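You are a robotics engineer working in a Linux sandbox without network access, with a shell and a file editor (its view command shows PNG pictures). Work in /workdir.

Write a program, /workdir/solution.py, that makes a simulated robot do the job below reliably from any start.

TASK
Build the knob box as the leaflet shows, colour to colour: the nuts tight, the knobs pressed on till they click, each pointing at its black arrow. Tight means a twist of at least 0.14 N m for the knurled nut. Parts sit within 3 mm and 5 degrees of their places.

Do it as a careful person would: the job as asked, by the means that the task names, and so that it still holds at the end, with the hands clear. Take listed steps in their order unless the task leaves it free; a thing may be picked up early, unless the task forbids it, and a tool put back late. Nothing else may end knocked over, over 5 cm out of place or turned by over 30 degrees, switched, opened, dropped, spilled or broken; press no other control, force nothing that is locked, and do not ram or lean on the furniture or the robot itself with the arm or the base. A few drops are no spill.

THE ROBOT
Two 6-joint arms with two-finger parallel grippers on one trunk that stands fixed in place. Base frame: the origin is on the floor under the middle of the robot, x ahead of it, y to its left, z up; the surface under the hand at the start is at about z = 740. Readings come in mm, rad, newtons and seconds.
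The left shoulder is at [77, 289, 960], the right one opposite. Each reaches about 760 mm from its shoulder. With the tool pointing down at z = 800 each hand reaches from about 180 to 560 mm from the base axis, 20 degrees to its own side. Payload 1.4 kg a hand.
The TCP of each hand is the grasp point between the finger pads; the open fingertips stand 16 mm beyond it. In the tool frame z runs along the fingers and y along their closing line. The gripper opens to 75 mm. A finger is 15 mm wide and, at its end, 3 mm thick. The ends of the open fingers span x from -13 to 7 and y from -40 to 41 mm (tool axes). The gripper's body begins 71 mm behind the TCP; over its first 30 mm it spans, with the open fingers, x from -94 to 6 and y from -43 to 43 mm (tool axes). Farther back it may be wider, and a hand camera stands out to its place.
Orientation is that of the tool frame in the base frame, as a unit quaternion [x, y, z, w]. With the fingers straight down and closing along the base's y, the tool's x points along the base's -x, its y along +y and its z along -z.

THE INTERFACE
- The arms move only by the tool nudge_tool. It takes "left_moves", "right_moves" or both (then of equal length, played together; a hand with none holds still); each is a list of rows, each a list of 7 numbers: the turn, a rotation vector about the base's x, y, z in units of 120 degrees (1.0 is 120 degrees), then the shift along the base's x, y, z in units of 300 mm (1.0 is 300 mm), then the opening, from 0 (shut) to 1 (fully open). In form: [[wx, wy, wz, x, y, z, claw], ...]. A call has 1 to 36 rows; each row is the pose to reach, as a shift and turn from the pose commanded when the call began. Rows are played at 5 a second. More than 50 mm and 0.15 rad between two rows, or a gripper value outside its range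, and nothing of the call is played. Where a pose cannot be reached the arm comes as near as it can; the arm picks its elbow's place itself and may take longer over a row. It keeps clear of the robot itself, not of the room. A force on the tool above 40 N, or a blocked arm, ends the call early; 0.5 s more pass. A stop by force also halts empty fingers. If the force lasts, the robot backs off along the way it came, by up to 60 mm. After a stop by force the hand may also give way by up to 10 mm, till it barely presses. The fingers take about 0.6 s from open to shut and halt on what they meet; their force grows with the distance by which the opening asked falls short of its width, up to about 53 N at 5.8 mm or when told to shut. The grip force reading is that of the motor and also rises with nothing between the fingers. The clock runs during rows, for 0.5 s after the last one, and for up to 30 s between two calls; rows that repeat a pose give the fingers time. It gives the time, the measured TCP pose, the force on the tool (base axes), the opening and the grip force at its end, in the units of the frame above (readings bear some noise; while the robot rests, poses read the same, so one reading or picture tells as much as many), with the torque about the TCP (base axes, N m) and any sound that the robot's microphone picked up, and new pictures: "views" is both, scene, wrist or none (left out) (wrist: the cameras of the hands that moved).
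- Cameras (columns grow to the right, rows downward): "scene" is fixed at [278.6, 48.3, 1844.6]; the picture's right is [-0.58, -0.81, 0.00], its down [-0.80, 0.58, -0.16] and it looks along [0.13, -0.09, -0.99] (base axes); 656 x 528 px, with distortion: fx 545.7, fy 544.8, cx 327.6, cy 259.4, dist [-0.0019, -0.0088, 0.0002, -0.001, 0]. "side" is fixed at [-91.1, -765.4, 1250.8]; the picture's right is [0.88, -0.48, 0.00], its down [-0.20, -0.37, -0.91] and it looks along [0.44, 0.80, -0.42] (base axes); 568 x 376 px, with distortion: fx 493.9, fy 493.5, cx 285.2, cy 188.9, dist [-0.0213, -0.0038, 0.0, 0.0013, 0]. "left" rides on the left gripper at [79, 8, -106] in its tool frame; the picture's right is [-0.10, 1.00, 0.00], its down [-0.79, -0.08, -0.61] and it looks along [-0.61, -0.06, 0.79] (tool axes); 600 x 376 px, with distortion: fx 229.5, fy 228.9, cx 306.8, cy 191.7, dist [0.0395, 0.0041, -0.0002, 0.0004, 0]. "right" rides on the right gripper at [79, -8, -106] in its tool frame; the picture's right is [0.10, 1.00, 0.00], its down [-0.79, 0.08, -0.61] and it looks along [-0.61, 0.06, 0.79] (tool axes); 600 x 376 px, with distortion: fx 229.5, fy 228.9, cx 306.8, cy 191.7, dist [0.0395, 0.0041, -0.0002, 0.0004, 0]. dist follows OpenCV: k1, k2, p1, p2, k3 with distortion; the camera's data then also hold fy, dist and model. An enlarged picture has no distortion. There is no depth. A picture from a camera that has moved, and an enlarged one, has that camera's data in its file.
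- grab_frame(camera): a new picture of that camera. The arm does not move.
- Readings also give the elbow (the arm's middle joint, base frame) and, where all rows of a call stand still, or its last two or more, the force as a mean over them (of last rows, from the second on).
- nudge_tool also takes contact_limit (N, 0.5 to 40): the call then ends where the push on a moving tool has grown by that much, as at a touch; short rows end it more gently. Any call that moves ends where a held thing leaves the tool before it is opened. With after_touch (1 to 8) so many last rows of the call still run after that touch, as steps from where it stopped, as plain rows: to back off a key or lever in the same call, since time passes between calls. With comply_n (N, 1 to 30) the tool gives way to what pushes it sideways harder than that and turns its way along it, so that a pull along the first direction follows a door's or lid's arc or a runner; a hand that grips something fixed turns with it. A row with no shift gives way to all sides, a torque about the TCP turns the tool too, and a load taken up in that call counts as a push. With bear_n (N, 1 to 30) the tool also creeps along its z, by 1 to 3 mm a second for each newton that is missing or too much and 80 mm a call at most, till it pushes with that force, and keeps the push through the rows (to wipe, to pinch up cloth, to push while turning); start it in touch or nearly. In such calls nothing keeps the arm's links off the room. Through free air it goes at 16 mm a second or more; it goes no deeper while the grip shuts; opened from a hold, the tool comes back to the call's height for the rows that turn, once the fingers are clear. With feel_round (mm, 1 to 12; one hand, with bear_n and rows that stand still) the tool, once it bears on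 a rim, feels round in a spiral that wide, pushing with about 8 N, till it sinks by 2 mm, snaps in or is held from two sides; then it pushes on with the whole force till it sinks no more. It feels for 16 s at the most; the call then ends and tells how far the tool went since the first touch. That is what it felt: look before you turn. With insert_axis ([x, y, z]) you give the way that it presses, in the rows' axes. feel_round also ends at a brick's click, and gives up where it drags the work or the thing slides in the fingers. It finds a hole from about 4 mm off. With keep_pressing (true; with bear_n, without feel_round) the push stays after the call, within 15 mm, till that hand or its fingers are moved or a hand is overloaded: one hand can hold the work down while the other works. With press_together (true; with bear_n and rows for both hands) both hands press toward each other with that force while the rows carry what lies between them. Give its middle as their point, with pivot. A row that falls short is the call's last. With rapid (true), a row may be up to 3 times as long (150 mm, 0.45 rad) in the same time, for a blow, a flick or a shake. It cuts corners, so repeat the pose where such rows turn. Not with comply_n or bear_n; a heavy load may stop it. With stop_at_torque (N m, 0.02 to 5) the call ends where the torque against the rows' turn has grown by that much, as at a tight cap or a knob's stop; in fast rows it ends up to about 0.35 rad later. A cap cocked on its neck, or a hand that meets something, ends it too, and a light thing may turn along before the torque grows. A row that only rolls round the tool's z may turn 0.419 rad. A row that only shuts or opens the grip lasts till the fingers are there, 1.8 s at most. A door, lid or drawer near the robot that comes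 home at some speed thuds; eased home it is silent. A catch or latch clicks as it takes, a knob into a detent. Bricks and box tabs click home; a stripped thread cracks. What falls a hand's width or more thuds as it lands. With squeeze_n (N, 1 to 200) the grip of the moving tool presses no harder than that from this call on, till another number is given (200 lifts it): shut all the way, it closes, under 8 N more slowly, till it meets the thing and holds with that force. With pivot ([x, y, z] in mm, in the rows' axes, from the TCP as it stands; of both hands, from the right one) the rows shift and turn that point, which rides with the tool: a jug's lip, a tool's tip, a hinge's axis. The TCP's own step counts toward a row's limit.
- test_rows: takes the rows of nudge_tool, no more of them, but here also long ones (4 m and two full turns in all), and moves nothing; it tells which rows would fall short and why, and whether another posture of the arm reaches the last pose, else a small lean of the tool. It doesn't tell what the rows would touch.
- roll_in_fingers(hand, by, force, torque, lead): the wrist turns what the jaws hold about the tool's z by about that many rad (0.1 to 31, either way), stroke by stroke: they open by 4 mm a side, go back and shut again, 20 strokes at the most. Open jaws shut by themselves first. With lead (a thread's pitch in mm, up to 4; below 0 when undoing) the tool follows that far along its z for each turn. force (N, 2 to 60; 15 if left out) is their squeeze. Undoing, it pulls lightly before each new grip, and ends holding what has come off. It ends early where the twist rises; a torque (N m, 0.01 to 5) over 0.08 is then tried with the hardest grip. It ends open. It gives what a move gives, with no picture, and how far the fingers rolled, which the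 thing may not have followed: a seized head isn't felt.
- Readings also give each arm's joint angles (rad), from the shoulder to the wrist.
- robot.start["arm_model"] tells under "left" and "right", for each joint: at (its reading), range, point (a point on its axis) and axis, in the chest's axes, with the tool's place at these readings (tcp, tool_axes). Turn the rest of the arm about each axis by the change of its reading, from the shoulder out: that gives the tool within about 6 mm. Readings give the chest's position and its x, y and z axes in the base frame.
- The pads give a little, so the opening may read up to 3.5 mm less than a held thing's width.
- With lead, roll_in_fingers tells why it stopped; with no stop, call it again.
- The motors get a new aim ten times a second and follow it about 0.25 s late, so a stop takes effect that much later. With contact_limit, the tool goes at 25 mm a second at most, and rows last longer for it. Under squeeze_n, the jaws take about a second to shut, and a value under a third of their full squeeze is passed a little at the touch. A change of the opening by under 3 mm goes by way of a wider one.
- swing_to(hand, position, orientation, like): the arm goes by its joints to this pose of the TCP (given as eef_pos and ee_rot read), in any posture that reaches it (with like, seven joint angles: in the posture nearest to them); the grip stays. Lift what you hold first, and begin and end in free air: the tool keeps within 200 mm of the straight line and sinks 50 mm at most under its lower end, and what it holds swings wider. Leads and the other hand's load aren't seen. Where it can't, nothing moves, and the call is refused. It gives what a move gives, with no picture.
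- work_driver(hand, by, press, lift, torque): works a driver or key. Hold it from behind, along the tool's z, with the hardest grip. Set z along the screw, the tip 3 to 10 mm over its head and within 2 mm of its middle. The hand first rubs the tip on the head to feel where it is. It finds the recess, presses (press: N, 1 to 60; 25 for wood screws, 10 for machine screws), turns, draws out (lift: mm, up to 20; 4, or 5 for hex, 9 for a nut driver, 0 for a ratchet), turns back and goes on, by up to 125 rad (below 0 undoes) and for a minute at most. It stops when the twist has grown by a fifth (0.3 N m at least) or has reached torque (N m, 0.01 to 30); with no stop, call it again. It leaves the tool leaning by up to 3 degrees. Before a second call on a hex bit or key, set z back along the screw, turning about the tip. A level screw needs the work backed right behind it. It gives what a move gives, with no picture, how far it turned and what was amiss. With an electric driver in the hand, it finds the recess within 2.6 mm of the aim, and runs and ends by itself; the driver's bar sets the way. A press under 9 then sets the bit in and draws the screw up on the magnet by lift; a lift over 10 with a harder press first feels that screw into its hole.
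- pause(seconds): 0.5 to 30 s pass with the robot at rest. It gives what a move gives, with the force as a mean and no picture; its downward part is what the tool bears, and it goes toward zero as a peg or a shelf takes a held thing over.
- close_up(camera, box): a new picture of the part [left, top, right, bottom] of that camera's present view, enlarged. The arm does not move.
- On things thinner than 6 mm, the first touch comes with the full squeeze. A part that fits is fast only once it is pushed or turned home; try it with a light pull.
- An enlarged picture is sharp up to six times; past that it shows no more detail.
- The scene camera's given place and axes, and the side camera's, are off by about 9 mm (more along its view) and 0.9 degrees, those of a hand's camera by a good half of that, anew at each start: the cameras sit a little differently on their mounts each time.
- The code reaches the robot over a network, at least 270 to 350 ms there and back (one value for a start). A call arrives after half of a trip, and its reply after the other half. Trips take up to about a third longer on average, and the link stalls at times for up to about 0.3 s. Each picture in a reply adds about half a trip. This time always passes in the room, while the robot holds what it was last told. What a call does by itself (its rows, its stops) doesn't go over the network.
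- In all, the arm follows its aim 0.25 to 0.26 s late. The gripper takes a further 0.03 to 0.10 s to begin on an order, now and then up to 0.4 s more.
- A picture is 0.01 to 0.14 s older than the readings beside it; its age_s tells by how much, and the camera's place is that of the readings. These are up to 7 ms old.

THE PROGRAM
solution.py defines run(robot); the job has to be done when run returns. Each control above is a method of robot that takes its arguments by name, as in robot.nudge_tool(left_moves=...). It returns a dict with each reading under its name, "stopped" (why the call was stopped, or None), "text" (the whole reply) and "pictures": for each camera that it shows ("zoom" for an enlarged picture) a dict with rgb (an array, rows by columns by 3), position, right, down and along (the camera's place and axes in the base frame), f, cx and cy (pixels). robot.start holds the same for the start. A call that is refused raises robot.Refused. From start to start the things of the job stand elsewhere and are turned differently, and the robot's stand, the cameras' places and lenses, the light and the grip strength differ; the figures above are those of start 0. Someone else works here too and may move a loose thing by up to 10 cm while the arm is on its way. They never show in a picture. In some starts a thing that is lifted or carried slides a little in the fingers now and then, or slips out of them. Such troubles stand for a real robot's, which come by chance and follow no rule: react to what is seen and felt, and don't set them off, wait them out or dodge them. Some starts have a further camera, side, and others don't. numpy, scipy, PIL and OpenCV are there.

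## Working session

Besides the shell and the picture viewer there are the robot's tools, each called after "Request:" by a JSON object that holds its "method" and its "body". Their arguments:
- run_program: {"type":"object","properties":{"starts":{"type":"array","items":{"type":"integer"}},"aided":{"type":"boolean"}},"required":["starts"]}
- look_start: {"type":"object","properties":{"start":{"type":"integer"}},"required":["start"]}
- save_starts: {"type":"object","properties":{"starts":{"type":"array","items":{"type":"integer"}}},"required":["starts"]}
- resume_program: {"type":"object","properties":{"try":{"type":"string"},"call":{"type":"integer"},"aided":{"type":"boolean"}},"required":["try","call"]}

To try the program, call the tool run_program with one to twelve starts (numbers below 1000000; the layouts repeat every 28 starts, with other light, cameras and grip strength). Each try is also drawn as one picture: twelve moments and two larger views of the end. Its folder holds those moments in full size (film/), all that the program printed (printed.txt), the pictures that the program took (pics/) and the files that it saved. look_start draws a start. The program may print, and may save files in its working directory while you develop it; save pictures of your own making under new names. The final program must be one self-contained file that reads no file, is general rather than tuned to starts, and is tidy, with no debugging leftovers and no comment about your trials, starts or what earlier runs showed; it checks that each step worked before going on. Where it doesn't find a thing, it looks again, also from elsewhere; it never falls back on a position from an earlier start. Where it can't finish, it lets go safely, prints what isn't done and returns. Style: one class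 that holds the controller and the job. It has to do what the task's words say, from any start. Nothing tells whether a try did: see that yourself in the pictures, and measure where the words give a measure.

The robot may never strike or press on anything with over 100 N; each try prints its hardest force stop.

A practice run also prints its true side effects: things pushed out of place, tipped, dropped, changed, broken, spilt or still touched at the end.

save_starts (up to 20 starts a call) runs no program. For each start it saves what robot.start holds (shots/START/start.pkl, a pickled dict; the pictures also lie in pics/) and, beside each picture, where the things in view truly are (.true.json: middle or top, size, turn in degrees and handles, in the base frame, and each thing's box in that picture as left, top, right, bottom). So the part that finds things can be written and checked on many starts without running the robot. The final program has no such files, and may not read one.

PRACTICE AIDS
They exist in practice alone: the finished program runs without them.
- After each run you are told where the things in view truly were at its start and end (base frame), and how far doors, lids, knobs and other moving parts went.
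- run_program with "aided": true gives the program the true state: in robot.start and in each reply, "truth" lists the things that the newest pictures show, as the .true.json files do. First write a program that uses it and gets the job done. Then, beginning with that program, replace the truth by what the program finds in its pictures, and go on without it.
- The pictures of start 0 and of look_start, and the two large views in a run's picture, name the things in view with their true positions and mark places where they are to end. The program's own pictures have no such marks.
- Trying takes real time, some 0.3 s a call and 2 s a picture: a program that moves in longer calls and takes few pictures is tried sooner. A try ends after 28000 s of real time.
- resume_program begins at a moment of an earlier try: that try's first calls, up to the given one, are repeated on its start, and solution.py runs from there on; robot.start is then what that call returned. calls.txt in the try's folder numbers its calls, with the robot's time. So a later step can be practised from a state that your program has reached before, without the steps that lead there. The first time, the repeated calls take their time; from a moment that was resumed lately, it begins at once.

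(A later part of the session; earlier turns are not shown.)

View /workdir/end041.png

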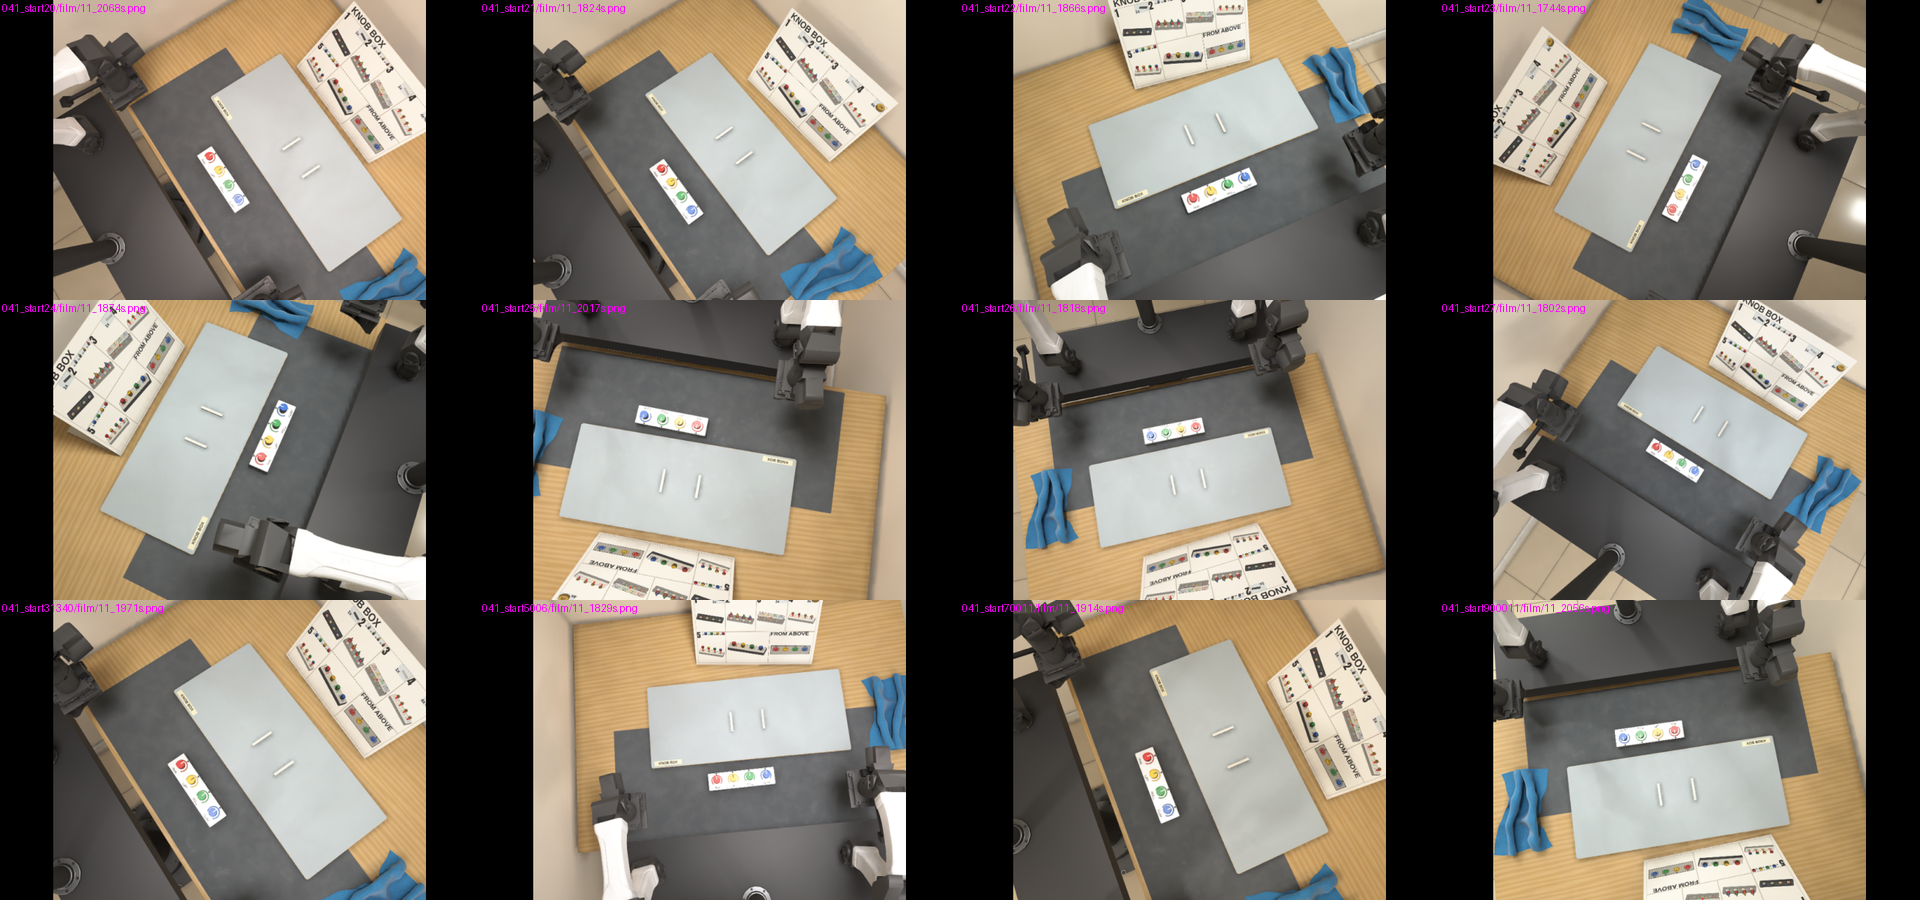

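View /workdir/runs/041_start25/film.png

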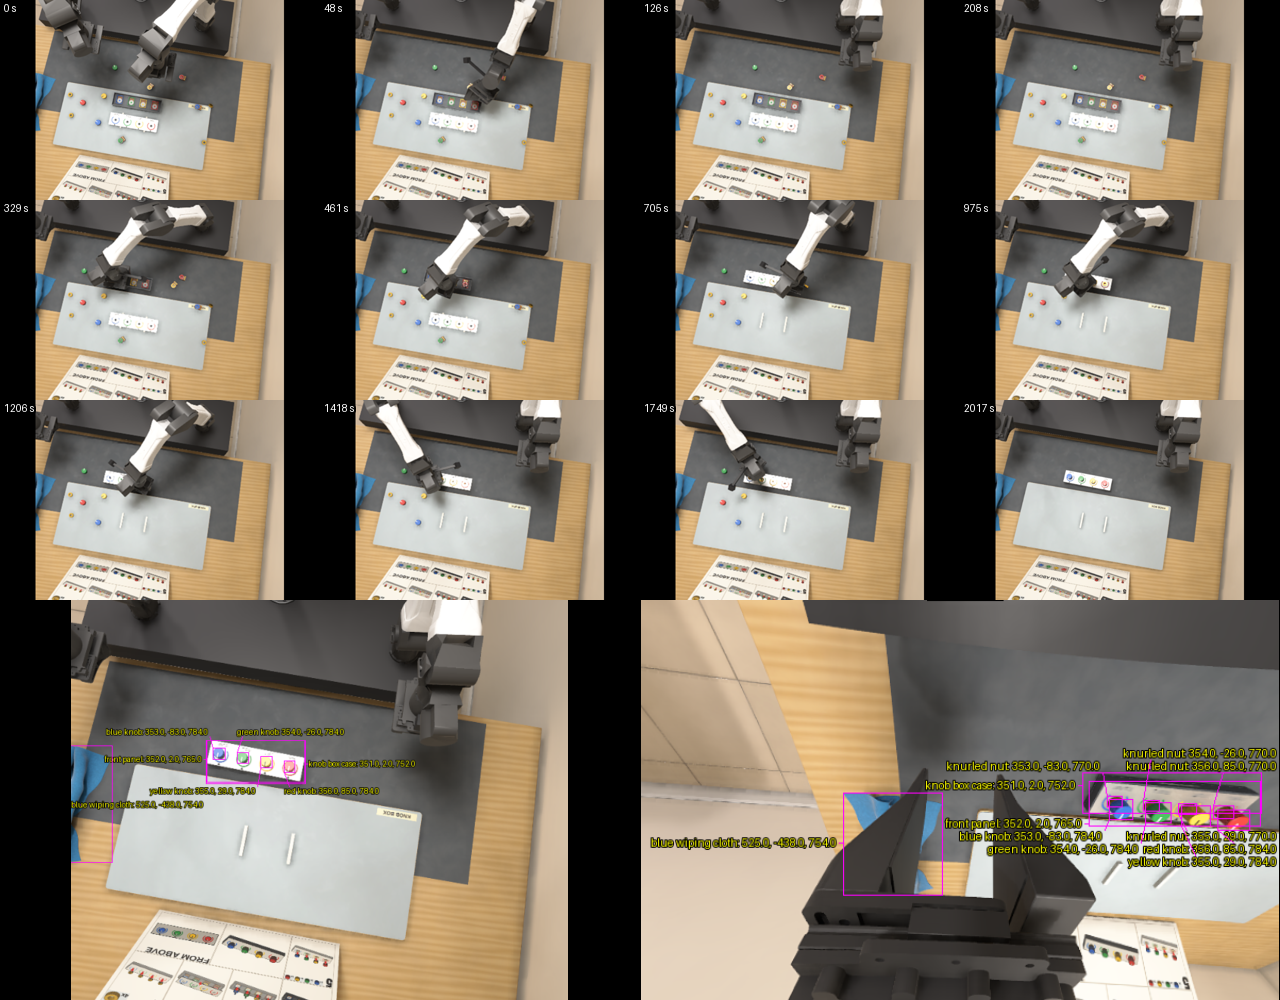

